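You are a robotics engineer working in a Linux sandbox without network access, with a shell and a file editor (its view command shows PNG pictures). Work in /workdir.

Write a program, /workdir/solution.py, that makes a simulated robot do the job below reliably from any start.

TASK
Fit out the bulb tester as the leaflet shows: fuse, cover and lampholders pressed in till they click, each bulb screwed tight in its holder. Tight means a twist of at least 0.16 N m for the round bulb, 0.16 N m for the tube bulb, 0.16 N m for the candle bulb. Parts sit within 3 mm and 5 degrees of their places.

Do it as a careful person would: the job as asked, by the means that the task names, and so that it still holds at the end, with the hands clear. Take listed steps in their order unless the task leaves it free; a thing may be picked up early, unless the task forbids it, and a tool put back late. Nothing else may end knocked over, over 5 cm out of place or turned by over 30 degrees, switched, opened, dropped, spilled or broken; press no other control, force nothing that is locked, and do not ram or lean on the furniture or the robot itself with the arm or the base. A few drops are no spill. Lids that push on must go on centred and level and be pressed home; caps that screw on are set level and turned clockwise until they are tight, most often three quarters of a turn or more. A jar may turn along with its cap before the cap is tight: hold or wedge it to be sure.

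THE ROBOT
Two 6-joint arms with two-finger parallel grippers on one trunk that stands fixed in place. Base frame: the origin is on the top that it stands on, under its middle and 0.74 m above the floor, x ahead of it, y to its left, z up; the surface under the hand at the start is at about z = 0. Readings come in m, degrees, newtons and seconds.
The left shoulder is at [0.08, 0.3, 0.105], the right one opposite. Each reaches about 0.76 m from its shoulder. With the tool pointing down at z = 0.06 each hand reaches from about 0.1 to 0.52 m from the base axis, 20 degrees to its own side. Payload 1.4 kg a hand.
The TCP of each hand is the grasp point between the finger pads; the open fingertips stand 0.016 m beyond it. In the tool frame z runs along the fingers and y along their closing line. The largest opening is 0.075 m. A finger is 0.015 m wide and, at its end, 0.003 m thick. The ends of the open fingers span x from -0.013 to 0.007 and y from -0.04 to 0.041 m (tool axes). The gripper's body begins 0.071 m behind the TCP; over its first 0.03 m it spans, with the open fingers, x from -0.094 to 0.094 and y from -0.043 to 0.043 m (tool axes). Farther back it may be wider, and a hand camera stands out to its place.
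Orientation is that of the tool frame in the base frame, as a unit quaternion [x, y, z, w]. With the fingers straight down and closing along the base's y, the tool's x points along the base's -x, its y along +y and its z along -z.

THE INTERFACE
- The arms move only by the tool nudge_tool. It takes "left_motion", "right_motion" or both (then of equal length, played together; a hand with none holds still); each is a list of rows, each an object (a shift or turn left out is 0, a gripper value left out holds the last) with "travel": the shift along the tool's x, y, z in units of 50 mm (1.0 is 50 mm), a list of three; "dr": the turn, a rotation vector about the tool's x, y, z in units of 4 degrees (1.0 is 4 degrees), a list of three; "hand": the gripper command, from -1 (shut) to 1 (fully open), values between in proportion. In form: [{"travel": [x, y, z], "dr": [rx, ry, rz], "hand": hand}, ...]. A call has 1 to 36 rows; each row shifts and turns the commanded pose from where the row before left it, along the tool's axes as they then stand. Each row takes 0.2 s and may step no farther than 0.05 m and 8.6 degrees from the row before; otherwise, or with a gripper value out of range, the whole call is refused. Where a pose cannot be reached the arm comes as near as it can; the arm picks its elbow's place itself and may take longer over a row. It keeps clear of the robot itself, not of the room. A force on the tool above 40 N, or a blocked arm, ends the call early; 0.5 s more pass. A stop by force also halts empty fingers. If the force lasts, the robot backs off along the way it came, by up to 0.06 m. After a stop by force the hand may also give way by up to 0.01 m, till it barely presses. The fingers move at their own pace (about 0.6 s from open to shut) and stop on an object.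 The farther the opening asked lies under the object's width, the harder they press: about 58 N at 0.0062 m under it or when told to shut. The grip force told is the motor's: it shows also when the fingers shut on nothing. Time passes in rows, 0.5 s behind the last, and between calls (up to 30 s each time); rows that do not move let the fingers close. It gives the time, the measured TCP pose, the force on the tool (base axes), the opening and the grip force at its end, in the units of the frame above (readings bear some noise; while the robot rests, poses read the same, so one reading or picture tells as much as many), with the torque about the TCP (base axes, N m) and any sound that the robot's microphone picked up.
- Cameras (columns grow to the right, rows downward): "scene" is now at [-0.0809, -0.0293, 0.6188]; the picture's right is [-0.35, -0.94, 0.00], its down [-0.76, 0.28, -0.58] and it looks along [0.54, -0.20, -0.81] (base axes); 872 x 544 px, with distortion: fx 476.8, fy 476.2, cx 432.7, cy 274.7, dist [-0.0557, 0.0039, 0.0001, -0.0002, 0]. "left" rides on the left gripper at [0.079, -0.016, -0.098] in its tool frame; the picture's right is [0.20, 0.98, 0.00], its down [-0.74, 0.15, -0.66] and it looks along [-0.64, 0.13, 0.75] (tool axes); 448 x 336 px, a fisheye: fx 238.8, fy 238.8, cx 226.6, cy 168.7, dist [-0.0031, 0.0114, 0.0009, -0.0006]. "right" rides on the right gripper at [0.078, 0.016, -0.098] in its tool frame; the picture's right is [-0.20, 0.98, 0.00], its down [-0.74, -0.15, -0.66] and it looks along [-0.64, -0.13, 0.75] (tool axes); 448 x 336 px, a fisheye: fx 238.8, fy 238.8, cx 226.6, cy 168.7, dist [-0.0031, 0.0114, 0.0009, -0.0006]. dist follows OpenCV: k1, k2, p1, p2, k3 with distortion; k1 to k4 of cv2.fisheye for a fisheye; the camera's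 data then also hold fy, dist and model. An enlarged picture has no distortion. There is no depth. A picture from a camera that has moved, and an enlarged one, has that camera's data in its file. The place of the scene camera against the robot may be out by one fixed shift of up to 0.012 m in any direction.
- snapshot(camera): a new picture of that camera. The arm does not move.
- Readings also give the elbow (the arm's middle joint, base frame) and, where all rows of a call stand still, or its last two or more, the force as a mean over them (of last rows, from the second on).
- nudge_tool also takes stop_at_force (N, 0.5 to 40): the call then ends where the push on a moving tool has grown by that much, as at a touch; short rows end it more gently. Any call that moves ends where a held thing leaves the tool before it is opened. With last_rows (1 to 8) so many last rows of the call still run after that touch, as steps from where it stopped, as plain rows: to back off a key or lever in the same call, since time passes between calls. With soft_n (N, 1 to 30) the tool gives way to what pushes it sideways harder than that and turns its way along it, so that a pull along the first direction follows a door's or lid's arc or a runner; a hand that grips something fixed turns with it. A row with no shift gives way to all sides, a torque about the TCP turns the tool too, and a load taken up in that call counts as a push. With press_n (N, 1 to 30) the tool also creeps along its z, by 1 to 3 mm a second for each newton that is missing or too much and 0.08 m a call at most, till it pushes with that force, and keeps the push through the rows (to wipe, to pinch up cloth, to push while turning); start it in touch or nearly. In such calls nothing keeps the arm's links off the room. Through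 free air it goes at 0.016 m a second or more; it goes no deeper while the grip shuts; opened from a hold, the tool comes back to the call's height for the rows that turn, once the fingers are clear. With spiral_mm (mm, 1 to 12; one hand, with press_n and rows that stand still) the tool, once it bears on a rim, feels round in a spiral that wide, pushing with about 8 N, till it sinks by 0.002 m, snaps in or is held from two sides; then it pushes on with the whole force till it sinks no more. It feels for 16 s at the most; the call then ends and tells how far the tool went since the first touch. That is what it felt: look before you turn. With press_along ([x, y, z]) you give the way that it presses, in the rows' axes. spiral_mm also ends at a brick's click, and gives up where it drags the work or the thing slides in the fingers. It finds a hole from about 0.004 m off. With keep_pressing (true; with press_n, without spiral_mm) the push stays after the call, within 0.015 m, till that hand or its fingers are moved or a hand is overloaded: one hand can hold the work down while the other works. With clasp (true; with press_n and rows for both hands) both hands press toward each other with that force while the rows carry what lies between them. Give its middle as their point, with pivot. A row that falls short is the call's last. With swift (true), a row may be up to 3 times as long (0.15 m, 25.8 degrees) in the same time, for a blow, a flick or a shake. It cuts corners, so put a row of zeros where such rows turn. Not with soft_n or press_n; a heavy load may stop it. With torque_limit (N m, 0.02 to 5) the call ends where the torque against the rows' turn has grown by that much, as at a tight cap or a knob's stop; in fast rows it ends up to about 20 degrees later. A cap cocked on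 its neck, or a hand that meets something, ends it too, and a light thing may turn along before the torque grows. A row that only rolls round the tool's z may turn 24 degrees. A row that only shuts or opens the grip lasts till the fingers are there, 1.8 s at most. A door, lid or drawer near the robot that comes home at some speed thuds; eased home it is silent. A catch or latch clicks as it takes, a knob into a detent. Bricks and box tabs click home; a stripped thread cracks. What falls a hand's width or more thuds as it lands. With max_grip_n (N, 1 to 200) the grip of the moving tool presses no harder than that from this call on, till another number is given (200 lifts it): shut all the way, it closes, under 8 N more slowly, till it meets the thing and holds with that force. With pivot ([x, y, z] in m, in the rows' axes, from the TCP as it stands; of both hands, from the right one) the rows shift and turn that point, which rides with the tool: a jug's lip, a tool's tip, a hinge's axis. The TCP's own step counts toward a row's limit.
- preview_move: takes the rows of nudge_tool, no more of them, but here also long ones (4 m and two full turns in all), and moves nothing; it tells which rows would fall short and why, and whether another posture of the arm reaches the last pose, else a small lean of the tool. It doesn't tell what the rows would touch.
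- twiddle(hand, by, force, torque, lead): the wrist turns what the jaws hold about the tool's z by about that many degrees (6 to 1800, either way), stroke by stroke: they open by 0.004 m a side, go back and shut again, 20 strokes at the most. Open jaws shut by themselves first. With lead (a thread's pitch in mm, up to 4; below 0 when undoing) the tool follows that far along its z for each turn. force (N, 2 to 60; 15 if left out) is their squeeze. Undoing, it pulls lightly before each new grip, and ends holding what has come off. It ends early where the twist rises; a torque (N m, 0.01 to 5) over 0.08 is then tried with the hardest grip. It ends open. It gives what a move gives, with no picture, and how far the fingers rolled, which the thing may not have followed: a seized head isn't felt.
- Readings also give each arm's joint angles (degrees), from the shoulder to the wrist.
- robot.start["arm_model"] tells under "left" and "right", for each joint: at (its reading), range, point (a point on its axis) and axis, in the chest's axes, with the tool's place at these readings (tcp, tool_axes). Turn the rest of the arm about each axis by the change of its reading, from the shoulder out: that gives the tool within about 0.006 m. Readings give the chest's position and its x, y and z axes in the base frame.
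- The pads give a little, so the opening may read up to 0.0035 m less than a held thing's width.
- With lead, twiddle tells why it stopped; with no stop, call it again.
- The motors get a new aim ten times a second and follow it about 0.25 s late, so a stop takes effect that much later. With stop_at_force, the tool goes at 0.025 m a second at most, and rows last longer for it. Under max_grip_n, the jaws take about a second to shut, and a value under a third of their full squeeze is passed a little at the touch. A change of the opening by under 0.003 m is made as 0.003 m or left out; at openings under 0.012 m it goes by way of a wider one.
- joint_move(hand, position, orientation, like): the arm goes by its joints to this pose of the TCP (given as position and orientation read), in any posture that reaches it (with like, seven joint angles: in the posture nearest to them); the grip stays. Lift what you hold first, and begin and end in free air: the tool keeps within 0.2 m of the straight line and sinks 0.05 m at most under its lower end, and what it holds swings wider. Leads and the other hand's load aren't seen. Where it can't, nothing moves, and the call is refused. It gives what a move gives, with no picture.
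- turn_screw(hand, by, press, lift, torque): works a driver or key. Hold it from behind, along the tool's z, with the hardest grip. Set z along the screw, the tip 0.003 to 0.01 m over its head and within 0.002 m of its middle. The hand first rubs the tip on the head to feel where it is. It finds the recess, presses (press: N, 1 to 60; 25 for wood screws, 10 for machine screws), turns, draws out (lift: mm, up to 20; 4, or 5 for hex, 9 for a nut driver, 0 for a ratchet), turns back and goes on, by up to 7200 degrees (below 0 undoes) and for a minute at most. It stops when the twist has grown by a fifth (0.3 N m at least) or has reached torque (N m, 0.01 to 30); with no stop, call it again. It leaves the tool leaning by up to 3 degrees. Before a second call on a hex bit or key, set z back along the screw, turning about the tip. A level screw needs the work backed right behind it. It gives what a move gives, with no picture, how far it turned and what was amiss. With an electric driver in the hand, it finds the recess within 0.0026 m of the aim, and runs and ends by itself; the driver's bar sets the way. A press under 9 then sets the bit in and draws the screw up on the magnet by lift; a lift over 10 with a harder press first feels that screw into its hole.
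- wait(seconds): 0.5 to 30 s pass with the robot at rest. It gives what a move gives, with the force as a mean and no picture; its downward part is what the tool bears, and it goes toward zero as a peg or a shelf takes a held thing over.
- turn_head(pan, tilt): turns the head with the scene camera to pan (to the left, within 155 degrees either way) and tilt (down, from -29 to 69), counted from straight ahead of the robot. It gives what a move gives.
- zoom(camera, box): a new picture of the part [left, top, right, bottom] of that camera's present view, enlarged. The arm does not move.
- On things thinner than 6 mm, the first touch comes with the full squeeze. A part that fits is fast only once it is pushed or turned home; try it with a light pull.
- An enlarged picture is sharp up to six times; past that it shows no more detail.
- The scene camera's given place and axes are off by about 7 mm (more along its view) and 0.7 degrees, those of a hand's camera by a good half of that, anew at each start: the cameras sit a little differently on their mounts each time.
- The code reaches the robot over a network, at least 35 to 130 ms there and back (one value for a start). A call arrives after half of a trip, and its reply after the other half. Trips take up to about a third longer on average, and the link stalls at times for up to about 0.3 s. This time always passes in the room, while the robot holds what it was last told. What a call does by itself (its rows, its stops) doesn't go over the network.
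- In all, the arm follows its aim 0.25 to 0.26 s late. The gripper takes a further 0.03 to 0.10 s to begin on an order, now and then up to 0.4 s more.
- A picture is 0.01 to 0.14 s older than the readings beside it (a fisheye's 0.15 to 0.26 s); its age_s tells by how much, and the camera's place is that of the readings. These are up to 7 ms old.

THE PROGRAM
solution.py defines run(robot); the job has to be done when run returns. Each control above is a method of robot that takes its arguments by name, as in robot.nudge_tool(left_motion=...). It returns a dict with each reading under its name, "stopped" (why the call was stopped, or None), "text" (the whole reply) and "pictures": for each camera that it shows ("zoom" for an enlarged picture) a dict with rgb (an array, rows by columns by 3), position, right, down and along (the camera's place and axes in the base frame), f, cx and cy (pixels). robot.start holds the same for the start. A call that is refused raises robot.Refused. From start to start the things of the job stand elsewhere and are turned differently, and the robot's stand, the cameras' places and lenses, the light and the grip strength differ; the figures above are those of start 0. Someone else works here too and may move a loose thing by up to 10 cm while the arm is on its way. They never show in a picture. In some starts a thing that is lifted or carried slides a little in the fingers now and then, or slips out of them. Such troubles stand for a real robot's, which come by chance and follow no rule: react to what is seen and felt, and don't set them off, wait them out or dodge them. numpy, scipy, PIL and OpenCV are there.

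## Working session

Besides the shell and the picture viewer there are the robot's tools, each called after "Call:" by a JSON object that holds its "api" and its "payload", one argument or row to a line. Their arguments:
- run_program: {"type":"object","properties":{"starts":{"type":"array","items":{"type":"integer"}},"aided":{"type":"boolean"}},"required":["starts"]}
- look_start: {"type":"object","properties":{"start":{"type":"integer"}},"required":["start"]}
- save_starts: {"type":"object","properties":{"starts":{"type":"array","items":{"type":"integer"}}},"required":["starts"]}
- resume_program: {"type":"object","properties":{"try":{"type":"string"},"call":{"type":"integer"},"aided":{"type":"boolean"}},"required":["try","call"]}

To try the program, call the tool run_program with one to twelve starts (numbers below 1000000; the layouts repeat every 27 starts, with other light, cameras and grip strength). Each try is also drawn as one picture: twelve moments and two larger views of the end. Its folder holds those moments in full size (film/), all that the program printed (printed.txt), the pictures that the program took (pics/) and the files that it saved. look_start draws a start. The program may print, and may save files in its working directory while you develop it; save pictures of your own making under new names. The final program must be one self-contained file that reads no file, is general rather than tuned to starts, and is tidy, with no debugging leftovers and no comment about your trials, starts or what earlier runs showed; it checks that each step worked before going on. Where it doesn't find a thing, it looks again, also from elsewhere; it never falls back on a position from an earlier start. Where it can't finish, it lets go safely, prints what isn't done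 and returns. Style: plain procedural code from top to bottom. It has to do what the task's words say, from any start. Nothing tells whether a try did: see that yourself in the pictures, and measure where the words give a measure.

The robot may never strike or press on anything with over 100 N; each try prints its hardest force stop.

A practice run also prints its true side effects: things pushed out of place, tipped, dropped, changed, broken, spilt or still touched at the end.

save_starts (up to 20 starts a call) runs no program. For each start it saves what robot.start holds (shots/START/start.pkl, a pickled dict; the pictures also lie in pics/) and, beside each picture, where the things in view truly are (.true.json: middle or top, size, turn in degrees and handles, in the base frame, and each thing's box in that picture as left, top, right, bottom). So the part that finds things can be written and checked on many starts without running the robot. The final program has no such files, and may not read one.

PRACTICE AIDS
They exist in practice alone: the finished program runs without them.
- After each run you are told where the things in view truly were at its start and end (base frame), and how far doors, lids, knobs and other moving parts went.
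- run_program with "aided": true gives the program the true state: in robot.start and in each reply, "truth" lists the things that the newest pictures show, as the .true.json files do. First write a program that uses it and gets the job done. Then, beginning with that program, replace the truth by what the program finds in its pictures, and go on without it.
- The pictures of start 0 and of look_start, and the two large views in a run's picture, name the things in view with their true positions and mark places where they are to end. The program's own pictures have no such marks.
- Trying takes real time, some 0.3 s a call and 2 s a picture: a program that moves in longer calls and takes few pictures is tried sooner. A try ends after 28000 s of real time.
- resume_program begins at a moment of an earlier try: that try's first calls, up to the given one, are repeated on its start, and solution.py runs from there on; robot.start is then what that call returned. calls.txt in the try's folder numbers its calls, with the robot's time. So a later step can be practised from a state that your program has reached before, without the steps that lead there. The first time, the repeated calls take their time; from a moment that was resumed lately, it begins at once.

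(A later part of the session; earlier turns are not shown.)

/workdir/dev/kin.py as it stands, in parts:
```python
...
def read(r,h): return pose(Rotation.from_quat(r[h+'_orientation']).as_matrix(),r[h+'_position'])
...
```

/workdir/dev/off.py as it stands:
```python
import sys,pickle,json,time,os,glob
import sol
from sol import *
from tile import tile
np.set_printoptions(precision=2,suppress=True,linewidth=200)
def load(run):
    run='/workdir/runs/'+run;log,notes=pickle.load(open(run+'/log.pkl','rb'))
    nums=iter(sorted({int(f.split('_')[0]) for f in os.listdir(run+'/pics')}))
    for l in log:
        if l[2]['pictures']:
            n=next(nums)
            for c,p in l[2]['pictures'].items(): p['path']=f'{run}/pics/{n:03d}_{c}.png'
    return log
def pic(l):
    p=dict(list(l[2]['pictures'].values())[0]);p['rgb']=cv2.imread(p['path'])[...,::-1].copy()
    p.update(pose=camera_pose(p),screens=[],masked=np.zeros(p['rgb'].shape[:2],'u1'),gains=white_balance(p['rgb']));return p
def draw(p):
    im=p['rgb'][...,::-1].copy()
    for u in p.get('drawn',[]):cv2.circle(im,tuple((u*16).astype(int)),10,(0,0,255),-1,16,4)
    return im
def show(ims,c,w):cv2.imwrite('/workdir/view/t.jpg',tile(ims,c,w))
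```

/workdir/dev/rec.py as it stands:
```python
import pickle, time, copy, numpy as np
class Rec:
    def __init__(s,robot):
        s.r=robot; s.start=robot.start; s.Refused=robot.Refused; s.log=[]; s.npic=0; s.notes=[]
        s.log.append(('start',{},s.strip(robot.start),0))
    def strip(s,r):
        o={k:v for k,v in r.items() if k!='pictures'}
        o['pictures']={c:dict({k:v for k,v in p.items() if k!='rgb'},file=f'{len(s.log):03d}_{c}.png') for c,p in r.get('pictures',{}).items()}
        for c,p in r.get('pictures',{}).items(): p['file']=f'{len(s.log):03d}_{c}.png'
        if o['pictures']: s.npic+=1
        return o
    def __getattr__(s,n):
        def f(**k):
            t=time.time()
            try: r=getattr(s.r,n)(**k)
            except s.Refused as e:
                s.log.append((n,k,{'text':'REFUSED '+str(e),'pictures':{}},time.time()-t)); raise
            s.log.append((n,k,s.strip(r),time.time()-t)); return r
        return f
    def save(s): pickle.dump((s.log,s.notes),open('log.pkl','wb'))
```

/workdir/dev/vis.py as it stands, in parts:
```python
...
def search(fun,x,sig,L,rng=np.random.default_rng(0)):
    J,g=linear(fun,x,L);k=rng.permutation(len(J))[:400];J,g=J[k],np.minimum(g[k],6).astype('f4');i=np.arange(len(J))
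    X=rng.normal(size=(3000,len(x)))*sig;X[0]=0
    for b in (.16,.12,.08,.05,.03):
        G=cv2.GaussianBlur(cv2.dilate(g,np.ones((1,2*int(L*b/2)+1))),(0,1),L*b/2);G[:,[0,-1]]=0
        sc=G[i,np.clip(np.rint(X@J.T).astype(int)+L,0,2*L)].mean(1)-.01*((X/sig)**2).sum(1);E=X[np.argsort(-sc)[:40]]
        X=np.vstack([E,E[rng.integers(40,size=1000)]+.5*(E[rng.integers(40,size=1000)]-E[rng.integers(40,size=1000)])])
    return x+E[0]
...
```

```bash
cd /workdir/dev; for r in 049_start328 049_start355 033_start58; do echo == $r; grep -n -A22 "plan cartridge fuse" ../runs/$r/notes.txt | grep -v "\] path" | cut -c1-170 | head -42; done
```

```text
== 049_start328
75:[74 134s r348] plan cartridge fuse stop 17 cost 3.58 0.542 0.143 tilts [41.3 26.3] [-1. -1.]
77-[76 144s r356] travel [ 8.81 60.37 30.43 72.53 38.56 62.87] miss [ 0.63 -1.79  1.34] [ 0.49 -0.   -0.53]
78-[79 145s r360] RANGED cartridge fuse -6.91 0.591 0.954
79-[79 145s r360] inspect hand cartridge fuse 0.66 0.66 0.954 185 63.4 False
80-[79 145s r360] hand sees cartridge fuse [11.25  3.82 -0.72] [-0.53  0.67 -2.33]
81-[79 145s r362] awkward cartridge fuse 2.97 [1.83] 38.8 at [-5.03 -1.53  0.18] y up 0.00306
82:[79 145s r362] plan cartridge fuse stop 15 cost 4.34 0.947 0.496 tilts [40.88 40.88] [-1. -1.]
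84-[80 150s r365] travel [ 7.77 58.48 30.31 69.13 34.84 54.48] miss [-0.66  0.43 -2.23] [-0.23  0.18  0.47]
85-[83 151s r368] inspect hand cartridge fuse 0.707 0.707 0.974 191 65.7 False
86-[83 151s r368] hand sees cartridge fuse [-0.27  0.02  0.17] [ 0.93 -0.7   2.37]
87-[84 154s r370] travel [ 7.34 51.84 51.65 52.72 32.93 51.5 ] miss [ 0.96 -0.63  4.93] [-0.06 -0.59  0.24]
88-[85 156s r371] travel [ 6.21 51.64 52.42 49.7  32.37 49.61] miss [-0.17  0.71 -8.05] [-0.07  0.85 -0.31]
89-[86 157s r372] travel [ 6.26 53.1  51.68 50.03 32.34 49.99] miss [-0.51 -0.07  1.87] [-0.15 -0.01 -0.09]
90-[87 159s r373] travel [ 5.76 54.16 51.46 49.06 32.3  49.58] miss [ 1.94 -1.82 -0.47] [-0.02 -0.1   0.08]
91-[88 160s r374] travel [ 5.47 54.97 50.09 48.97 32.31 49.3 ] miss [-2.61  0.73 -0.79] [0.03 0.41 0.17]
92-[89 161s r375] travel [ 5.48 55.07 50.73 48.48 32.39 48.81] miss [-1.6   1.14  3.02] [ 0.34 -0.05 -0.18]
93-[90 162s r376] travel [ 5.55 54.73 50.66 49.63 32.02 49.22] miss [ 1.87 -0.38  1.34] [-0.09 -0.64 -0.1 ]
94-[91 164s r377] travel [ 5.55 54.69 50.6  49.28 31.98 49.15] miss [ 0.25 -0.6   0.17] [-0.13 -0.23 -0.17]
95-[92 165s r378] travel [ 5.02 55.59 49.66 48.83 32.31 49.15] miss [ 0.79 -0.3  -5.95] [0.1  0.29 0.5 ]
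96-[93 167s r379] travel [ 4.95 55.26 51.76 46.14 32.11 48.41] miss [-1.23 -0.05 -0.5 ] [ 0.15  0.83 -0.08]
97-[94 169s r381]   jaws 0 0 None
98-[94 169s r381] SETBACK fit_part the grip on the cartridge fuse missed
99-[97 173s r384] travel [ 7.06 51.24 53.15 50.48 32.44 50.24] miss [-0.65  1.64  6.42] [-0.1  -0.37 -0.18]
100-[97 173s r384] SAVED 97
101-[97 173s r385] awkward cartridge fuse 3.46 [2.13] 10.1 at [ -3.46   0.01 -17.53] y up -0.000878
102:[97 173s r386] plan cartridge fuse stop 30 cost 4.68 1.17 0.445 tilts [29.53 29.53] [-1. -1.]
104-[98 180s r391] travel [ -6.21  48.74  51.79  54.73 -16.35 -31.43] miss [ 0.14 -2.62 -7.96] [-0.05  0.46  0.2 ]
105-[101 181s r396] inspect scene cartridge fuse 0.788 0.788 0.935 201 91 False
106-[101 181s r396] MOVED cartridge fuse
107-[102 181s r399] inspect scene cartridge fuse 0.797 0.797 0.944 203 93.4 False
108-[103 181s r401] inspect hand cartridge fuse 0.781 0.781 1 212 83.3 False
109-[103 181s r401] hand sees cartridge fuse [-12.27   8.12   1.08] [ 0.25 -0.55  0.13]
110-[103 181s r403] awkward cartridge fuse 1.63 [0.3] 38 at [-4.17 -4.34 -0.12] y up -0.00128
111:[103 181s r404] plan cartridge fuse stop 13 cost 4.51 1.19 0.609 tilts [26.06 11.08] [1. 1.]
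113-[104 191s r409] travel [  12.15   63.69   32.18   77.64   25.3  -106.02] miss [ 0.3   1.71 -2.04] [0.17 0.12 0.28]
114-[107 192s r412] inspect hand cartridge fuse 0.93 0.93 0.874 187 72.1 False
115-[107 192s r412] hand sees cartridge fuse [6.49 4.48 2.03] [-0.04 -0.76  0.5 ]
116-[107 192s r414] awkward cartridge fuse 1.33 [0.16] 37.7 at [-3.89 -4.47 -0.05] y up -0.0254
117:[107 192s r414] plan cartridge fuse stop 26 cost 4.43 1.04 0.658 tilts [23.77  8.83] [1. 1.]
119-[108 197s r417] travel [  11.77   63.32   32.04   76.52   22.02 -108.91] miss [ 0.3  -2.58  1.58] [-0.04 -0.14 -0.27]
120-[111 198s r422] inspect hand cartridge fuse 0.919 0.919 0.944 203 68.6 False
121-[111 198s r422] hand sees cartridge fuse [ 0.08 -2.24  1.14] [ 0.22  0.21 -0.16]
== 049_start355
74:[75 136s r346] plan cartridge fuse stop 6 cost 3.48 0.469 0.147 tilts [41.45 11.45] [-1. -1.]
76-[77 146s r352] travel [ 9.56 63.13 20.91 79.42 38.73 63.75] miss [ 1.04 -7.44 -5.6 ] [ 0.31  0.22 -0.88]
77-[80 148s r358] RANGED cartridge fuse -5.54 0.644 0.979
78-[80 148s r358] inspect hand cartridge fuse 0.613 0.613 0.979 190 63.1 False
79-[80 148s r358] hand sees cartridge fuse [15.55  6.76  0.84] [ 0.45 -0.84  1.14]
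80-[80 148s r359] awkward cartridge fuse 2.21 [1.37] 37.9 at [-6.29 -0.57 -0.01] y up 0.018
81:[80 148s r360] plan cartridge fuse stop 20 cost 3.86 0.687 0.331 tilts [44.03 14.17] [-1. -1.]
83-[81 152s r362] travel [ 9.47 62.73 25.92 72.56 39.62 60.91] miss [1.65 1.16 7.51] [-0.04 -1.07  0.47]
84-[84 153s r365] inspect hand cartridge fuse 0.548 0.548 0.964 187 65.6 False
85-[84 153s r365] hand sees cartridge fuse [-1.63 -1.83 -1.02] [ 0.22  0.25 -0.28]
86-[85 156s r367] travel [ 9.32 57.66 41.17 61.76 39.84 61.16] miss [1.24 1.28 1.03] [ 0.19 -0.03  0.59]
87-[86 157s r368] travel [ 8.44 56.88 43.57 57.61 39.67 58.79] miss [ 0.44 -0.21 -8.86] [ 0.52  1.06 -0.28]
88-[87 159s r369] travel [ 8.23 58.51 42.25 58.02 38.9  58.69] miss [-1.06 -0.46  0.51] [-0.05  0.19 -0.43]
89-[88 160s r370] travel [ 7.29 60.02 41.09 57.58 38.56 58.41] miss [-0.13 -0.1  -1.08] [-0.28  0.07  0.17]
90-[89 162s r371] travel [ 6.45 61.5  40.4  56.62 38.32 57.74] miss [0.23 0.94 0.47] [-0.28 -0.18  0.44]
91-[90 164s r373]   jaws 0 0 None
92-[90 164s r373] SETBACK fit_part the grip on the cartridge fuse missed
93-[93 169s r376] travel [ 9.01 59.31 39.12 62.53 38.95 60.01] miss [0.13 1.62 5.92] [ 0.02 -0.78 -0.06]
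94-[93 169s r376] SAVED 93
95-[93 169s r377] awkward cartridge fuse 2.34 [0.22] 37.7 at [-3.99 -2.96  0.  ] y up -0.00518
96:[93 169s r377] plan cartridge fuse stop 19 cost 5.17 1.86 0.54 tilts [26.41 11.41] [1. 1.]
98-[94 177s r383] travel [  11.48   66.08   26.36   78.87   25.01 -109.68] miss [ 0.08 -2.28 -9.85] [-0.13  0.66 -0.05]
99-[97 179s r389] FREE FIT 0 0 0.244 44 [ 633.52 -319.95   11.78] 0.383
100-[97 179s r389] inspect hand cartridge fuse -0.000988 -0.000988 0 0 0 False
101-[97 179s r389] SETBACK fit_part the cartridge fuse is not where it was
102-[99 183s r392] SAVED 99
104-[101 193s r399] travel [-139.91   18.41   94.27   57.92    0.28   -0.12] miss [-8.32 -7.45  9.07] [-0.61  0.26 -0.16]
105-[102 193s r406] FREE FIT 0.42 89 0.939 31 [ 538.39 -204.67   14.29] 0.423
106-[102 193s r406] inspect scene cartridge fuse 0.09 0.09 0.42 89 25.9 False
107-[105 198s r413] overview -25 0.925 880
108-[106 198s r421] inspect scene cartridge fuse 0.775 0.775 0.953 205 98.4 False
109-[106 198s r421] vs truth whila [ 6 -7  1] roubu [ 6 -7  1] blala [ 7 -8  0] tubbu [ 6 -8  0] brola [ 6 -7  0] canbu [ 5 -7  1] carfu [ 6 -9  0] fusco [ 6 -8  0] leale
110-[106 198s r423] awkward cartridge fuse 2.27 [1.29] 38.9 at [-4.36  0.91 -0.18] y up -0.001
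111:[106 198s r423] plan cartridge fuse stop 15 cost 4.13 0.786 0.542 tilts [40.95 41.15] [-1. -1.]
113-[108 214s r431] travel [-1.77 56.06 36.9  57.13 28.78 39.67] miss [-2.29  1.25 -4.58] [-0.44  0.51  0.03]
114-[111 216s r435] inspect hand cartridge fuse 0.669 0.669 0.879 189 70.6 False
115-[111 216s r435] hand sees cartridge fuse [10.92  3.6   2.43] [ 0.55 -0.82  1.28]
116-[111 216s r436] awkward cartridge fuse 2.08 [1.27] 38.9 at [-3.86  1.18 -0.25] y up 0.0166
117:[111 216s r436] plan cartridge fuse stop 29 cost 4.13 0.602 0.743 tilts [41.56 41.56] [-1. -1.]
119-[112 219s r438] travel [-1.44 56.82 36.41 55.65 28.62 38.66] miss [0.66 0.82 0.57] [0.12 0.07 0.44]
120-[115 220s r441] inspect hand cartridge fuse 0.655 0.655 0.944 203 67.4 False
121-[115 220s r441] hand sees cartridge fuse [-0.28  0.81  0.57] [-0.05  0.18  0.28]
== 033_start58
75:[75 128s r388] plan cartridge fuse stop 12 cost 3.64 0.499 0.236 tilts [40.3 25.1] [-1. -1.]
77-[77 138s r394] travel [ 8.04 62.47 23.5  77.45 36.8  62.68] miss [ 0.45 -1.28 -4.07] [-0.35  0.06 -0.34]
78-[80 139s r401] FREE FIT 0.633 124 0.649 126 [ 662.24 -307.84    6.37] -0.0143
79-[80 139s r401] inspect hand cartridge fuse 0.587 0.587 0.633 124 60.5 False
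80-[80 139s r401] hand sees cartridge fuse [17.68  1.41  0.7 ] [-0.06 -0.21 -0.22]
81-[80 139s r402] awkward cartridge fuse 2.44 [1.25] 37.8 at [-6.93  0.75 -0.01] y up 0.000503
82:[80 139s r403] plan cartridge fuse stop 3 cost 4.12 1.05 0.141 tilts [46.84 31.33] [-1. -1.]
84-[81 144s r407] travel [ 9.88 61.95 31.08 68.2  43.55 62.73] miss [ 0.7   2.27 -1.1 ] [-0.17  0.24  0.23]
85-[84 146s r413] FREE FIT 0.587 115 0.688 148 [ 660.35 -305.97    4.69] -0.0503
86-[84 146s r413] inspect hand cartridge fuse 0.43 0.43 0.587 115 51.7 False
87-[84 146s r413] hand sees cartridge fuse [-0.91  0.91 -0.24] [ 0.64 -0.22  1.01]
88-[85 150s r415] travel [ 9.95 59.33 41.23 60.46 43.14 61.75] miss [0.51 1.08 2.67] [ 0.42 -0.48  0.36]
89-[86 151s r416] travel [ 8.95 59.03 43.39 56.47 42.11 59.87] miss [-0.12 -2.34 -2.22] [-0.21  0.3  -0.3 ]
90-[87 152s r417] travel [ 8.77 59.12 43.07 56.55 42.03 59.65] miss [-0.73 -0.8  -2.87] [-0.22  0.29 -0.3 ]
91-[88 154s r418] travel [ 7.89 59.96 43.34 54.74 42.11 58.7 ] miss [ 0.06 -0.26 -4.4 ] [ 0.09  0.4  -0.04]
92-[89 155s r419] travel [ 7.76 60.44 43.18 54.57 42.06 58.92] miss [-0.74  0.68 -0.91] [-0.02  0.39  0.22]
93-[90 156s r420] travel [ 7.04 61.95 42.47 53.72 41.81 58.08] miss [0.36 0.21 1.38] [ 0.06 -0.12  0.27]
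94-[91 159s r422]   jaws 0.4 0.2 None
95-[91 159s r422] SETBACK fit_part the grip on the cartridge fuse missed
96-[94 163s r425] travel [ 9.89 59.38 41.41 60.17 42.58 61.12] miss [2.19 1.53 6.33] [ 0.02 -1.22 -0.22]
97-[94 163s r425] SAVED 94
98-[94 163s r426] awkward cartridge fuse 1.96 [0.25] 37.8 at [-4.57  3.42  0.07] y up -0.00631
99:[94 163s r427] plan cartridge fuse stop 8 cost 4.92 1.57 0.498 tilts [29.64  0.49] [ 1. -1.]
101-[95 172s r432] travel [  12.08   66.09   28.93   76.23   28.51 -107.98] miss [ 0.27 -1.97 -8.16] [-0.13  0.67  0.08]
102-[98 173s r437] FREE FIT 0 0 0.638 134 [ 646.73 -291.35   18.96] 0.95
103-[98 173s r437] inspect hand cartridge fuse 0 0 0 0 0 False
104-[98 173s r437] SETBACK fit_part the cartridge fuse is not where it was
105-[100 178s r440] SAVED 100
107-[102 188s r447] travel [-139.88   19.88   90.36   60.02    0.2    -0.19] miss [-1.32 -1.14  0.81] [-0.33  0.05 -0.28]
108-[103 188s r454] FREE FIT 0.388 78 0.71 71 [ 481.03 -189.31   40.94] 0.0594
109-[103 188s r454] inspect scene cartridge fuse 0.09 0.09 0.388 78 25 False
110-[106 194s r461] overview -25 0.93 885
111-[107 194s r471] inspect scene cartridge fuse 0.794 0.794 0.944 203 96.4 False
112-[107 194s r471] vs truth whila [5 1 0] roubu [7 4 1] blala [4 2 0] tubbu [9 6 0] brola [6 2 0] canbu [8 4 0] carfu [7 6 0] fusco [6 3 0] leale [ 5  6 -2] bulbl [9 5 0
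113-[107 194s r472] awkward cartridge fuse 2.08 [0.37] 37.9 at [-4.19  4.66  0.14] y up 0.00368
114:[107 194s r472] plan cartridge fuse stop 16 cost 4.88 1.57 0.528 tilts [21.11  6.43] [1. 1.]
116-[110 213s r481] travel [  10.99   64.18   29.85   80.89   20.06 -106.74] miss [-1.2  -0.5   0.71] [-0.55  0.27  0.02]
117-[113 214s r485] inspect hand cartridge fuse 0.955 0.955 0.944 203 72.6 False
118-[113 214s r485] hand sees cartridge fuse [13.55  6.34  2.42] [-0.26 -1.21  1.  ]
119-[113 214s r486] awkward cartridge fuse 1.85 [0.08] 37.7 at [-3.52  1.69 -0.01] y up -0.0124
120:[113 214s r486] plan cartridge fuse stop 23 cost 5.06 1.64 0.507 tilts [23.4   7.08] [1. 1.]
122-[114 220s r490] travel [  12.04   63.42   30.89   78.27   22.69 -108.65] miss [-0.29  3.37 -6.46] [0.31 0.59 0.65]
```

```bash
cd /workdir; cat src/c_arm.py; sed -n 1,140p src/d_motion.py
```

```text
# ---------------------------------------------------------------- the arms' geometry

FEET = {"right": shift([0.06, -0.3, 0.105]), "left": shift([0.06, 0.3, 0.105])}
LINKS = mm([[0, 0, 0], [20, 0, 0], [0, 0, 263.8], [-59.8, 0, 245.15], [0, 0, 73.7], [0, 0, 0], [44, 0, 166.15]])
AXES = (Z, Y, Y, Y, X, Z)
STIFFNESS = np.array([80, 80, 80, 10, 10, 10])
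LOWEST, HIGHEST = rad([-147, -87, 22, -87, -87, -116]), rad([147, 117, 174, 87, 87, 116])
ELBOW, STRETCHED = 2, rad(18)
OFFSETS, SAGS, FOOT, MOUNT, LENS = (slice(i, i + 6) for i in range(0, 30, 6))
LIKELY_ERRORS = np.r_[rad([0.5, 1, 1, 4, 4, 4]), rad([0.1, 0.15, 0.15, 0.8, 0.8, 0.8]), spread(12, 3, 1, 1.5),
                      spread(5, 5, 1, 1), 0.01, 0.006, 0.006]
ARM_BALLS = {
    1: mm([[0, 0, 0, 52], [0, 0, 50, 42], [0, 0, 90, 38], [0, 0, 130, 38], [0, 0, 175, 48], [0, 0, 220, 56],
           [0, 0, 264, 56]]),
    2: mm([[-35, 0, 25, 48]] + [[-60, 0, z, 38] for z in (60, 100, 140, 180, 215)]),
    3: mm([[0, 0, 0, 46], [-35, 0, 35, 36], [-48, 0, 74, 36], [-75, 0, 74, 36], [0, 0, 60, 40]]),
}
HAND_BALLS = mm([[-44, 0, z, 34] for z in (-160, -135, -110)] + [[-80, 0, -98, 22], [87, 17, -107, 20]]
                + [[x, 10, -112, 10] for x in (0, 20, 40, 60)]
                + [[x, y, -72, 15] for x in (-83, -57, -31, -5) for y in (-34, -11, 11, 34)])
FINGER_BALLS = mm([[3.5, 1.5, 14, 2], [-5.5, 1.5, 14, 2], [3, 2.5, 7, 3], [-10, 2.5, 7, 3], [3, 3, -1, 3.5],
                   [-7, 3, -1, 3.5], [-17, 3, -1, 3.5], [2, 4, -10, 4.5], [-11, 4, -10, 4.5], [-24, 4, -10, 4.5],
                   [0, 7, -21, 6.5], [-15, 7, -21, 6.5], [-30, 7, -21, 6.5], [-2, 10, -34, 9], [-22, 10, -34, 9],
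                   [-42, 10, -35, 9]] + [[x, 14, -54, 12] for x in (-4, -29, -54, -80)])
FINGER_SECTIONS = mm([[[x, y, z] for x in (back, 6) for y in (0, thickness)]
                      for z, back, thickness in ((16, -7, 3), (-12, -30, 7.5), (-28, -43, 14), (-50, -88, 24))])


def link_frames(q, foot):
    """The frames of the six links and of the tool, for one posture or many."""
    frames = [foot]
    for i, axis in enumerate(AXES):
        frames.append(frames[-1] @ shift(LINKS[i]) @ spin(axis, q[..., i]))
    return frames[1:] + [frames[-1] @ shift(LINKS[6])]


def tool_pose(q, foot):
    return link_frames(q, foot)[-1]


def posture_for(T, foot):
    """Joint angles that give a tool pose. Where that is out of reach, the elbow is past its range."""
    T = inv(foot) @ T @ shift(-LINKS[6])
    swing = np.arctan2(T[..., Y, 3], T[..., X, 3])
    T = spin(Z, -swing) @ T
    pitch = np.arctan2(T[..., X, Z], T[..., Z, Z]) % (2 * np.pi)
    out = T[..., X, 3] - LINKS[1, X] - LINKS[4, Z] * np.sin(pitch)
    up = T[..., Z, 3] - LINKS[4, Z] * np.cos(pitch)
    upper, fore = norm(LINKS[2]), norm(LINKS[3])
    cosine = np.clip((out ** 2 + up ** 2 - upper ** 2 - fore ** 2) / (2 * upper * fore), -1, 1)
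    bend = np.arccos(cosine)
    shoulder = np.arctan2(out, up) - np.arctan2(fore * np.sin(bend), upper + fore * cosine)
    elbow = bend + np.arctan2(-LINKS[3, X], LINKS[3, Z])
    return np.stack([swing, shoulder, elbow, pitch - shoulder - elbow, -np.arcsin(np.clip(T[..., Y, Z], -1, 1)),
                     np.arctan2(T[..., Y, X], T[..., Y, Y])], -1)


def joint_loads(q):
    """Roughly the torque that the arm's own weight puts on each joint."""
    frames = link_frames(q, np.eye(4))
    centres = [carry(frames[i], mm([p]))[..., 0, :] for i, p in
               ((1, [0, 0, 132]), (2, [-30, 0, 122]), (3, [0, 0, 37]), (4, [0, 0, 20]), (5, [10, 0, 90]))]
    weights = 9.8 * np.array([1.4, 1.0, 0.45, 0.35, 0.6])
    loads = []
    for i, axis in enumerate(AXES):
        moment = sum(np.cross(centres[k] - frames[i][..., :3, 3], -UP * weights[k]) for k in range(max(i - 1, 0), 5))
        loads.append((moment * frames[i][..., :3, axis]).sum(-1))
    return np.stack(loads, -1)


def hand_balls(opening):
    finger = FINGER_BALLS + [0, opening / 2, 0, 0]
    return np.vstack([HAND_BALLS, finger, finger * [1, -1, 1, 1]])


def arm_balls(q, foot, opening):
    """Middles and radii of balls that cover the arm, from the shoulder to the fingers."""
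    frames = link_frames(q, foot)
    groups = {**ARM_BALLS, 6: hand_balls(opening)}
    return (np.concatenate([carry(frames[i], balls[:, :3]) for i, balls in groups.items()], -2),
            np.concatenate([balls[:, 3] for balls in groups.values()]))


def ball_mask(picture, middles, radii):
    """The pixels that the balls cover."""
    mask = np.zeros(picture["rgb"].shape[:2], np.uint8)
    a = np.linspace(0, 2 * np.pi, 16, endpoint=False)[:, None]
    for middle, radius in zip(carry(inv(picture["pose"]), middles), radii):
        if middle[Z] > 2 * radius:
            u = unit(np.cross(middle, [0, 1, 0]))
            rim = middle + radius * (u * np.cos(a) + unit(np.cross(middle, u)) * np.sin(a))
            cv2.fillConvexPoly(mask, project(picture, rim).astype(np.int32), 1)
    return mask


def finger_mask(picture, tool, opening):
    mask = np.zeros(picture["rgb"].shape[:2], np.uint8)
    for side in (1, -1):
        uv = pixels(picture, carry(tool, (FINGER_SECTIONS + [0, opening / 2, 0]) * [1, side, 1]))
        for pair in zip(uv, uv[1:]):
            cv2.fillConvexPoly(mask, cv2.convexHull(np.vstack(pair).round().astype(np.int32)), 1)
    return cv2.dilate(mask, np.ones((5, 5)))


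def read_pose(reply, side):
    T = shift(reply[side + "_position"])
    T[:3, :3] = Rotation.from_quat(reply[side + "_orientation"]).as_matrix()
    return T


def true_posture(errors, q):
    """The joint angles that the links really have when the motors read q: each has an offset and sags."""
    return q + errors[OFFSETS] + errors[SAGS] * joint_loads(q)


def motor_posture(errors, q):
    read = q
    for _ in range(3):
        read = read + q - true_posture(errors, read)
    return read


def true_foot(arm, errors):
    return arm.trim @ nudged(FEET[arm.side], errors[FOOT])


def true_mount(arm, errors):
    return nudged(arm.told_mount, errors[MOUNT])


def true_tool(arm, errors, read):
    return tool_pose(true_posture(errors, posture_for(read, FEET[arm.side])), true_foot(arm, errors))


# ---------------------------------------------------------------- moving

ROOM = 0.05


class Setback(Exception):
    """A step did not go as planned."""


def new_world(robot):
    """All that the program knows: the arms, the cameras and where the things are."""
    start = robot.start
    arms = [SimpleNamespace(side=side, errors=0 * LIKELY_ERRORS, sightings=[], trim=np.eye(4),
                            aim=posture_for(read_pose(start, side), FEET[side]),
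                            told_mount=inv(read_pose(start, side)) @ camera_pose(start["pictures"][side]))
            for side in ("right", "left")]
    w = SimpleNamespace(robot=robot, arm=arms[0], idle=arms[1], things={}, fixtures=fixtures(), held=None, grip=None,
                        done=[], tried=[], heard="", views=dict(start["pictures"]), head_fix=np.eye(4),
                        gains={camera: white_balance(shot["rgb"]) for camera, shot in start["pictures"].items()})
    take_readings(w, start)
    return w


def take_readings(w, reply):
    w.reply = reply
    w.heard += str(reply.get("heard") or "")
    for arm in (w.arm, w.idle):
        arm.read = posture_for(read_pose(reply, arm.side), FEET[arm.side])
        arm.opening = reply[arm.side + "_gripper_width"]
        arm.foot = true_foot(arm, arm.errors)
        arm.q = true_posture(arm.errors, arm.read)
        arm.tool = tool_pose(arm.q, arm.foot)


def set_trim(w, trim):
    """Sets a correction of the arm's pose that holds only near its present posture."""
    w.arm.trim = trim
    take_readings(w, w.reply)


def change_arms(w):
    w.arm, w.idle = w.idle, w.arm


def nudge(w, aims, **options):
    """Gives the joints these aims, one a row."""
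    arm = w.arm
    for first in range(0, len(aims), 36):
        ladder = np.vstack([arm.aim, aims[first:first + 36]])
        poses = tool_pose(ladder, FEET[arm.side])
        rows = [{"travel": (step[:3] / 0.05).tolist(), "dr": (step[3:] / rad(4)).tolist()}
                for step in gap(np.eye(4), inv(poses[:-1]) @ poses[1:]).round(8)]
        take_readings(w, w.robot.nudge_tool(**{arm.side + "_motion": rows}, **options))
        short = re.search(r"out of reach.*?rows? (\d+)", w.reply["text"])
        arm.aim = ladder[int(short[1]) - 1 if short else -1]
        if options or w.reply["stopped"] or "heard" in w.reply["text"] or "reach" in w.reply["text"]: note("  nudge", options, "F", np.array(w.reply["right_force"]), "M", np.array(w.reply["right_wrist_torque"]), "open", w.arm.opening * 1000, w.reply["right_finger_force"], [t for t in w.reply["text"].splitlines() if not t.startswith(("left_", "right_", "time", "chest", "head", "right joints"))])  #D
        if w.reply["stopped"] or short and norm(w.reply[arm.side + "_force"]) < 5:
            arm.aim = arm.read
        if w.reply["stopped"] or short:
            break
    if w.held and (arm.opening < 0.004 or "left the tool" in w.reply["text"]):
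        lost, w.held = w.held, None
        raise Setback("the %s slipped out of the fingers" % lost)


def aims_along(arm, postures, speed, rest):
    """Aims that lead through closely spaced true postures, easing in and out, and then rest for some rows."""
    q = motor_posture(arm.errors, np.vstack([arm.q, postures])) + arm.aim - arm.read
    q[:, ELBOW] = np.maximum(q[:, ELBOW], STRETCHED - rad(4))
    poses = tool_pose(q, FEET[arm.side])
    steps = gap(poses[:-1], poses[1:])
    way = np.r_[0, np.cumsum(np.maximum(norm(steps[:, :3], axis=1), 0.3 * norm(steps[:, 3:], axis=1)))]
    count = int(way[-1] / (0.2 * speed)) + (3 if way[-1] > 0.005 else 1)
    paces = np.minimum(np.minimum(np.arange(count) + 0.5, count - 0.5 - np.arange(count)), 2)
    marks = np.r_[np.cumsum(paces) / paces.sum(), np.ones(rest)] * way[-1]
    return np.stack([np.interp(marks, way, joint) for joint in q.T], 1)


def line_to(arm, T):
    """The postures on the straight way to a true tool pose. The elbow always stays a little bent."""
    postures = posture_for(nudged(arm.tool, np.linspace(0, gap(arm.tool, T), 20)), arm.foot)
    postures += np.outer(np.maximum(STRETCHED - postures[:, ELBOW], 0), [0, -0.5, 1, -0.5, 0, 0])
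    if norm(gap(tool_pose(postures[-1], arm.foot), T)[:3]) > 0.004:
        raise Setback("out of reach")
    return postures


def travel(w, postures, speed=0.18, rest=2):
    nudge(w, aims_along(w.arm, postures, speed, rest))
    miss = gap(w.arm.tool, tool_pose(postures[-1], w.arm.foot)); note("travel", np.degrees(w.arm.q), "miss", miss[:3] * 1000, np.degrees(miss[3:]))  #D
    if w.reply["stopped"]:
        raise Setback("the arm was stopped: " + w.reply["stopped"])


def slide(w, T, rest=1):
    travel(w, line_to(w.arm, T), 0.08, rest)


def strain_of(arm):
    """How far the tool's aim lies from where the tool is."""
    return gap(*tool_pose(np.array([arm.read, arm.aim]), arm.foot))[:3]


def settle(w, T, within):
    """Brings the soft arm to a pose by correcting what is left of the way, less strictly each time."""
    for allowed in within * np.array([1, 1, 1.15, 1.3, 1.5, 1.8, 2.2, 2.6]):
        miss = gap(w.arm.tool, T)
        if norm(miss[:3] * [1, 1, 0.5]) < allowed and norm(miss[3:]) < 12 * allowed:
            return
        if norm(strain_of(w.arm)) > 0.025:
            break
        slide(w, T, rest=2)
        if "leant on" in w.reply["text"]:
            raise Setback("something is in the arm's way")
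    if norm(gap(w.arm.tool, T)[:3]) > 0.003 + within:
        raise Setback("something is in the hand's way")


def relax(w):
    """Takes all strain off the joints."""
    nudge(w, np.linspace(w.arm.aim, w.arm.read, int(np.abs(w.arm.aim - w.arm.read).sum() / rad(5)) + 3))


def set_jaws(w, opening, **options):
    rows = [{"hand": float(np.clip(opening / 0.0375 - 1, -1, 1))}] + [{"travel": [0, 0, 0]}] * 2
    take_readings(w, w.robot.nudge_tool(**{w.arm.side + "_motion": rows}, **options))
    if w.reply["stopped"]:
        w.arm.aim = w.arm.read
    if options: note("  jaws", w.arm.opening * 1000, w.reply["right_finger_force"], w.reply["stopped"])  #D


def surroundings(w, skip=()):
    """Models and poses of all that is known to stand on the bench."""
    stand = w.arm.foot @ inv(FEET[w.arm.side])
    return ([(model, stand @ T) for model, T in w.fixtures]
            + [(MODELS[name], T) for name, T in w.things.items() if name not in skip])


def room_at(w, P, radii, skip=()):
    """The gap, up to ROOM, between each ball and the nearest thing."""
```

```bash
cd /workdir/dev; cat run.py; cat rp.py; grep -n "SAVED" ../runs/049_start355/notes.txt | head -4; grep -A16 "errors" ../runs/049_start355/notes.txt | head -20 | cut -c1-220; grep -B1 "\] tester" ../runs/049_start355/notes.txt | grep travel | cut -c1-90
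```

```text
import sys,os,time,pickle,traceback
os.environ['OMP_NUM_THREADS']='1'
import numpy as np, cv2
import sol
from rec import Rec
np.set_printoptions(precision=2,suppress=True,linewidth=220)
def wrap(main):
    def run(robot):
        R=Rec(robot);f=open('notes.txt','w');t0=time.time();R.t=0
        def note(*a):
            ts=[l[2]['time_s'] for l in R.log[-30:] if 'time_s' in l[2]]
            print(f'[{len(R.log)-1} {ts[-1] if ts else 0:.0f}s r{time.time()-t0:.0f}]',*[f'{x:.3g}' if isinstance(x,(float,np.floating)) else x for x in a],file=f,flush=True)
        os.makedirs('fit',exist_ok=True);cnt=[0]
        def shown(p,label):
            im=p['rgb'][...,::-1].copy()
            cv2.drawContours(im,cv2.findContours(p['masked'],1,1)[0],-1,(255,0,255))
            for u in p.get('drawn',[]):cv2.circle(im,tuple((u*16).astype(int)),10,(0,0,255),-1,16,4)
            cv2.putText(im,label,(4,im.shape[0]-8),0,0.5,(0,255,255),1);cnt[0]+=1
            cv2.imwrite(f'fit/{len(R.log)-1:03d}_{cnt[0]:03d}_{label.split()[0]}.jpg',im,[1,88])
        sol.note=note;sol.shown=shown;sol.compare=compare;sol.save=lambda w:save(w,str(len(R.log)-1))
        try: main(R)
        except Exception: note(traceback.format_exc());print(traceback.format_exc()[-700:])
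        finally: R.save()
    return run
def save(w,name):
    d={k:v for k,v in vars(w).items() if k not in('robot','fixtures')}
    d['views']={c:{k:v for k,v in p.items() if k not in('maps','screens')} for c,p in d['views'].items()}
    pickle.dump(d,open(f'state_{name}.pkl','wb'));sol.note('SAVED',name)
def restore(robot,path):
    w=sol.SimpleNamespace(**pickle.load(open('/workdir/runs/'+path,'rb')),robot=robot,fixtures=sol.fixtures())
    w.heard='';w.done=getattr(w,'done',[]);sol.take_readings(w,robot.wait(seconds=0.5))
    for a in (w.arm,w.idle):a.aim=a.read if not hasattr(a,'aim') or abs(a.aim-a.read).max()>.1 else a.aim
    return w
def truth(robot):
    t={}
    for l in robot.log:
        for x in l[2].get('truth') or []: t[x['name']]=x
    return t
def compare(w):
    t=truth(w.robot);S=sol.FEET['right']@sol.inv(w.arm.foot)
    sol.note('vs truth',*[f"{n[:3]}{n.split()[-1][:2]} "+(str(((sol.carry(w.things[n],sol.MODELS[n]['middle'])-t[n]['centre'])*1000).round().astype(int)) if n in w.things else 'MISSING') for n in t])
def where(w,part,tag=''):
    g=sol.goal_pose(w,part);T=w.arm.tool@sol.inv(w.grip);d=sol.gap(g,sol.nearest_twin(part,T,g));R=w.things['tester'][:3,:3]
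    sol.note('  AT',tag,d[:3]@R*1000,np.degrees(d[3:]@R),'F',np.array(w.reply['right_force']),[t['centre'] for t in w.reply.get('truth') or [] if t['name']==part.name])
def true(w,part):
    p=sol.look(w,'scene',sol.around(part.name,sol.goal_pose(w,part),.02));sol.shown(p,'true');t=truth(w.robot)[part.name];sol.note('  TRUE',t['centre'],t['tilt'],t['yaw'])
# replay helper: world at a given call of a logged run, with a fake robot that returns logged pictures
from off import *
class Fake:
    def __init__(s,log):s.log=log;s.call=0
    def zoom(s,**k):
        r=s.log[s.call][2];c,p=list(r['pictures'].items())[0]
        return dict(pictures={c:dict(p,rgb=cv2.imread(p['path'])[...,::-1].copy())})
    snapshot=zoom
_logs={}
def world(run,call):
    log=_logs.get(run) or _logs.setdefault(run,load(run))
    n=max(int(f.split('_')[-1][:-4]) for f in glob.glob(f'/workdir/runs/{run}/state_*.pkl') if int(f.split('_')[-1][:-4])<=call)
    w=SimpleNamespace(**pickle.load(open(f'/workdir/runs/{run}/state_{n}.pkl','rb')),robot=Fake(log),fixtures=fixtures());w.robot.call=call
    take_readings(w,[l[2] for l in log[:call+1] if 'right_position' in l[2]][-1]);return w
ims=[]
def shown(p,label):
    im=draw(p);cv2.putText(im,label,(4,im.shape[0]-8),0,0.6,(0,255,255),1);ims.append(im)
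sol.shown=shown;sol.note=lambda *a:print(*[f'{x:.3g}' if isinstance(x,(float,np.floating)) else x for x in a])
1:[0 0s r1] SAVED 0
72:[75 136s r344] SAVED 75
94:[93 169s r376] SAVED 93
102:[99 183s r392] SAVED 99
[75 136s r344] errors [ 0.03  0.32 -0.12  3.92  0.97  0.66  0.    0.04  0.03  0.55  0.76 -0.16] [ 21.81  -7.66  -3.29   3.83 -14.8    3.97  -8.45  -2.44   1.68  -1.29  -3.56  -6.84   3.11  -0.3    2.38] 
 [[ 0.16 -0.09  0.89  0.25 11.32 -0.71]
 [ 0.15  0.15 -0.13  1.85  3.84  0.75]
 [ 0.1   0.38  1.1   0.33 -3.27  0.66]
 [-0.03 -2.06  0.87 -2.15  1.07 -3.48]
 [ 0.81 -1.22  0.76  2.59 -1.6  -1.76]
 [ 0.55 -0.54  0.2   2.38 -5.22  5.03]
 [-0.15 -0.14 -0.11 -1.63  1.54 -1.35]
 [-0.4  -0.03  0.73  0.04  0.55 -2.  ]
 [ 0.11 -0.43  0.64 -2.02 -4.24 -1.35]
 [ 0.07  1.43  0.14 -1.49  1.24  3.49]
 [-0.15 -0.36 -0.28  2.34 -0.16 -1.27]
 [-0.14  0.39 -0.11 -0.78  0.18  3.76]
 [-0.74 -0.28 -0.07  1.61  3.21  0.1 ]]
[75 136s r344] SAVED 75
[75 136s r346] awkward cartridge fuse 1.78 [1.18] 37.6 at [-6.91 -0.22 -0.04] y up 0.00426
[75 136s r346] plan cartridge fuse stop 6 cost 3.48 0.469 0.147 tilts [41.45 11.45] [-1. -1.]
[35 90s r290] travel [-13.6  -20.35 152.06  20.54 -65.36  78.58] miss [-0.51  1.08 -0.81] 
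[39 95s r300] travel [ 17.52   4.32 119.89  44.32 -37.35  94.53] miss [-0.33 -1.69 -0.29] 
[43 100s r307] travel [-16.07  31.49  83.01  82.23 -52.81  99.96] miss [ 1.05 -1.31  0.26]
[47 106s r313] travel [ 41.64   7.82  95.99  65.65  18.15 110.66] miss [0.31 1.01 3.63] [ 
[51 110s r318] travel [ 43.08 -45.76 149.54  26.02   1.39 106.24] miss [-2.02  0.48 -0.37]
[56 120s r325] travel [ 79.25  26.99  99.96  81.74  55.48 -32.71] miss [ 0.56  1.94 -0.74]
[60 124s r329] travel [ 37.6   34.92  74.75  79.24  34.77 -80.87] miss [ 0.04 -2.37 -0.9 ]
[64 127s r333] travel [  44.53   -4.38  105.29   63.47   19.58 -106.4 ] miss [-1.22  2.16 
[68 131s r337] travel [  13.7    -0.09  109.35   54.25  -19.93 -102.95] miss [ 0.62 -2.61 
[72 136s r341] travel [  64.55  -50.06  157.53   24.17   27.95 -109.66] miss [-1.73  0.39 
```

```bash
cd /workdir/dev; cat > c1.py <<'E'
import glob,pickle,re,sys
import numpy as np
np.set_printoptions(precision=1,suppress=True,linewidth=220)
import sol
rows=[]
for d in sorted(glob.glob('/workdir/runs/0[2-4]*_start*')):
    r=int(d.split('/')[-1][:3]);s=int(d.split('start')[-1])
    if r<29: continue
    try: n=open(d+'/notes.txt').read()
    except: continue
    m=re.search(r'errors \[(.*?)\] \[(.*?)\]',n);v=re.search(r'vs truth (.*)',n)
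    if not m or not v: continue
    a,b=(np.array(x.split(),float) for x in m.groups())
    off=np.median([np.array(x.split(),float) for x in re.findall(r'\[(.*?)\]',v[1])],0)
    rows.append((s%27,s,r,a,b,off))
rows.sort(key=lambda x:x[:3]);seen=set()
for l,s,r,a,b,off in rows:
    if s in seen or l>12: continue
    seen.add(s);print(l,s,a[:6],a[9:12],'foot',np.r_[b[:3]-off,b[3:6]].round().astype(int),'mount',b[6:9].round().astype(int))
E
OMP_NUM_THREADS=1 python c1.py
```

```text
0 0 [-0.1  0.3  0.6 -1.1 -2.2 -3.2] [ 0.6  0.6 -0. ] foot [ -2   3   2  -4 -18 -25] mount [-4 -1  3]
0 27 [-0.1  0.5  0.2 -0.8 -2.1 -3.1] [ 0.6  0.5 -0.1] foot [ -2   1   1  -3 -17 -14] mount [-4 -2 -1]
0 81 [-0.1  0.3 -0.6 -0.3 -2.1 -3.1] [ 0.5  0.9 -0.2] foot [ -1  -1  -1  -1 -19  -8] mount [-3  1  0]
1 82 [-0.   0.8  0.2  1.1 -1.4  5.2] [0.6 0.7 0.1] foot [  4  -5  -1  -2 -18  -6] mount [-2 -2  9]
1 109 [ 0.   0.5 -0.5  1.1 -1.5  5.3] [ 0.6  0.9 -0.1] foot [  5  -7   0  -4 -22   2] mount [0 2 5]
1 136 [-0.1  1.1  0.3  0.9 -1.5  4.9] [0.8 1.  0.4] foot [  3  -3   1  -2 -19 -14] mount [0 1 2]
2 2 [-0.   0.4  0.8  1.6 -1.1 -5.4] [ 0.6  0.7 -0.3] foot [ 11   3   0  -1 -17  -6] mount [-3  3 -4]
2 56 [-0.1  0.4  0.1  1.9 -1.1 -5.2] [0.7 1.1 0.1] foot [  9   4   1  -2 -17 -12] mount [ 2  0 -2]
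2 326 [-0.   0.2  0.4  1.5 -1.1 -5.2] [0.6 1.1 0.1] foot [ 11   3   1  -4 -16  -6] mount [ 0  1 -2]
3 84 [-0.   0.3  0.4 -2.5 -0.6  3. ] [0.8 1.2 0.1] foot [ -9  -1   3   0 -19  -6] mount [ 0  2 -2]
3 111 [ 0.   0.4 -0.  -2.4 -0.7  2.9] [0.8 1.  0.3] foot [ -9  -4   3  -1 -18   2] mount [2 5 4]
3 300 [-0.   0.2 -0.2 -2.2 -0.7  2.9] [0.6 1.1 0.4] foot [-10  -3   1   1 -18  -3] mount [1 0 1]
4 4 [0.1 0.2 0.1 3.7 1.  0.7] [0.4 0.7 0.2] foot [ 16  -1  -2   2 -13   9] mount [ 3  2 -6]
4 58 [0.1 0.5 0.5 3.7 1.  0.8] [0.5 1.1 0.2] foot [ 17  -3  -2   7 -17  17] mount [-1 -2  6]
4 85 [0.1 0.2 0.4 3.6 0.9 0.7] [ 0.4  0.7 -0.2] foot [ 16  -3  -1   1 -14  13] mount [0 5 0]
4 139 [-0.   0.4  0.6  3.5  0.9  0.6] [ 0.6  0.8 -0.3] foot [ 15   2  -1   4 -13  -1] mount [ 0 -2 -1]
4 328 [0.1 0.4 0.6 3.6 1.  0.8] [0.6 0.4 0.1] foot [ 15  -3  -2   1 -11  11] mount [4 3 3]
4 355 [ 0.   0.3 -0.1  3.9  1.   0.7] [ 0.6  0.8 -0.2] foot [ 16   0  -3   4 -15   4] mount [-8 -2  2]
5 5 [-0.  -0.2  0.3  1.1 -0.2 -1.4] [ 0.6  0.6 -0.3] foot [ 6  1  0 -6 -9 -1] mount [-1  5 -1]
5 59 [-0.1 -0.1 -0.4  1.6 -0.2 -1.6] [0.7 1.  0. ] foot [  6   6  -1  -1  -9 -15] mount [-10   3   7]
5 113 [ 0.   0.2 -0.1  1.3 -0.2 -1.4] [0.7 1.1 0.2] foot [  5   0  -1   0 -13   2] mount [-9 -2  7]
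6 114 [ 0.1  0.6 -0.1 -0.6  1.2 -1.1] [0.5 1.1 0.1] foot [ -3   0  -1  -1 -24  12] mount [1 0 5]
7 7 [ 0.1  0.3  0.1  1.9 -0.3  1.7] [0.5 0.6 0.1] foot [  8  -5  -1  -3 -14   8] mount [-5 -2  9]
7 88 [-0.   0.2  0.4  1.9 -0.3  1.8] [0.6 0.6 0.2] foot [  8   2  -1  -1 -15  -5] mount [-2  3  2]
8 62 [ 0.   0.5  0.1 -2.1 -0.2  3.7] [ 0.4  0.5 -0.1] foot [ -9  -4   2  -4 -14   4] mount [-2  1  1]
9 9 [0.  0.3 0.1 2.9 3.1 5.7] [ 0.5  1.2 -0.4] foot [ 13   1   0   4 -11   5] mount [-8 -1 11]
9 63 [0.1 0.4 0.6 2.2 3.1 5.5] [0.6 1.  0.1] foot [ 14  -1   1   6 -12  14] mount [4 0 0]
9 90 [ 0.1  0.2 -0.2  3.   3.   5.6] [ 0.6  1.1 -0.1] foot [ 14  -3  -1   3 -13  21] mount [2 3 1]
9 117 [ 0.1  0.6 -0.4  3.1  3.   5.9] [ 0.8  1.6 -0.1] foot [ 13  -2  -1   1 -15  16] mount [ 3 -2 -2]
9 306 [0.1 0.4 0.6 2.5 3.  5.5] [ 0.7  1.2 -0.3] foot [ 13  -3   0   4 -16  24] mount [-1  2  2]
10 10 [ 0.  -0.3  0.2 -2.2  2.8  5.1] [0.6 0.8 0.4] foot [ -8   4   1   0 -10   1] mount [ 5  4 -6]
10 64 [ 0.1 -0.2  0.3 -2.3  2.8  5.1] [0.7 0.8 0. ] foot [ -8  -3   1   3 -10  20] mount [-3 -1  2]
10 334 [ 0.   0.2  0.3 -2.3  2.9  5.1] [0.6 0.9 0. ] foot [ -9   3   1   2 -14   1] mount [-1  0  2]
11 11 [-0.   0.1  0.9 -0.5 -0.2  1.1] [ 0.5  0.6 -0.1] foot [  1   0   2  -4 -19  -4] mount [4 1 0]
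11 65 [-0.   0.2  0.6 -0.2 -0.1  1.2] [0.6 0.8 0.1] foot [  1  -1   0   0 -20  -1] mount [-2 -4  2]
11 146 [-0.   0.3  0.5 -0.2 -0.2  1.2] [0.6 0.6 0.1] foot [  1  -1   1  -3 -18  -5] mount [-4 -1  6]
11 362 [-0.   0.2  0.2 -0.1 -0.1  1.1] [0.5 1.2 0.1] foot [  1   0   1  -1 -20  -5] mount [-8 -2  9]
12 12 [-0.   0.4 -0.1  1.   2.8  2.5] [ 0.5  1.1 -0.4] foot [  2   7   0  -1 -19   0] mount [ 4 -4 -2]
12 93 [0.1 0.6 0.  0.9 2.9 2.4] [0.6 0.7 0.1] foot [  4  -4   0  -1 -13  24] mount [ 3  3 -3]
12 120 [0.1 0.6 0.1 1.1 2.8 2.6] [0.6 1.  0.2] foot [  4   0  -2   2 -22  16] mount [-5 -3  1]
12 147 [ 0.1  0.4 -0.2  1.   2.9  2.4] [0.7 0.8 0.3] foot [  4   0  -1   3 -17  17] mount [-2 -1  8]
```

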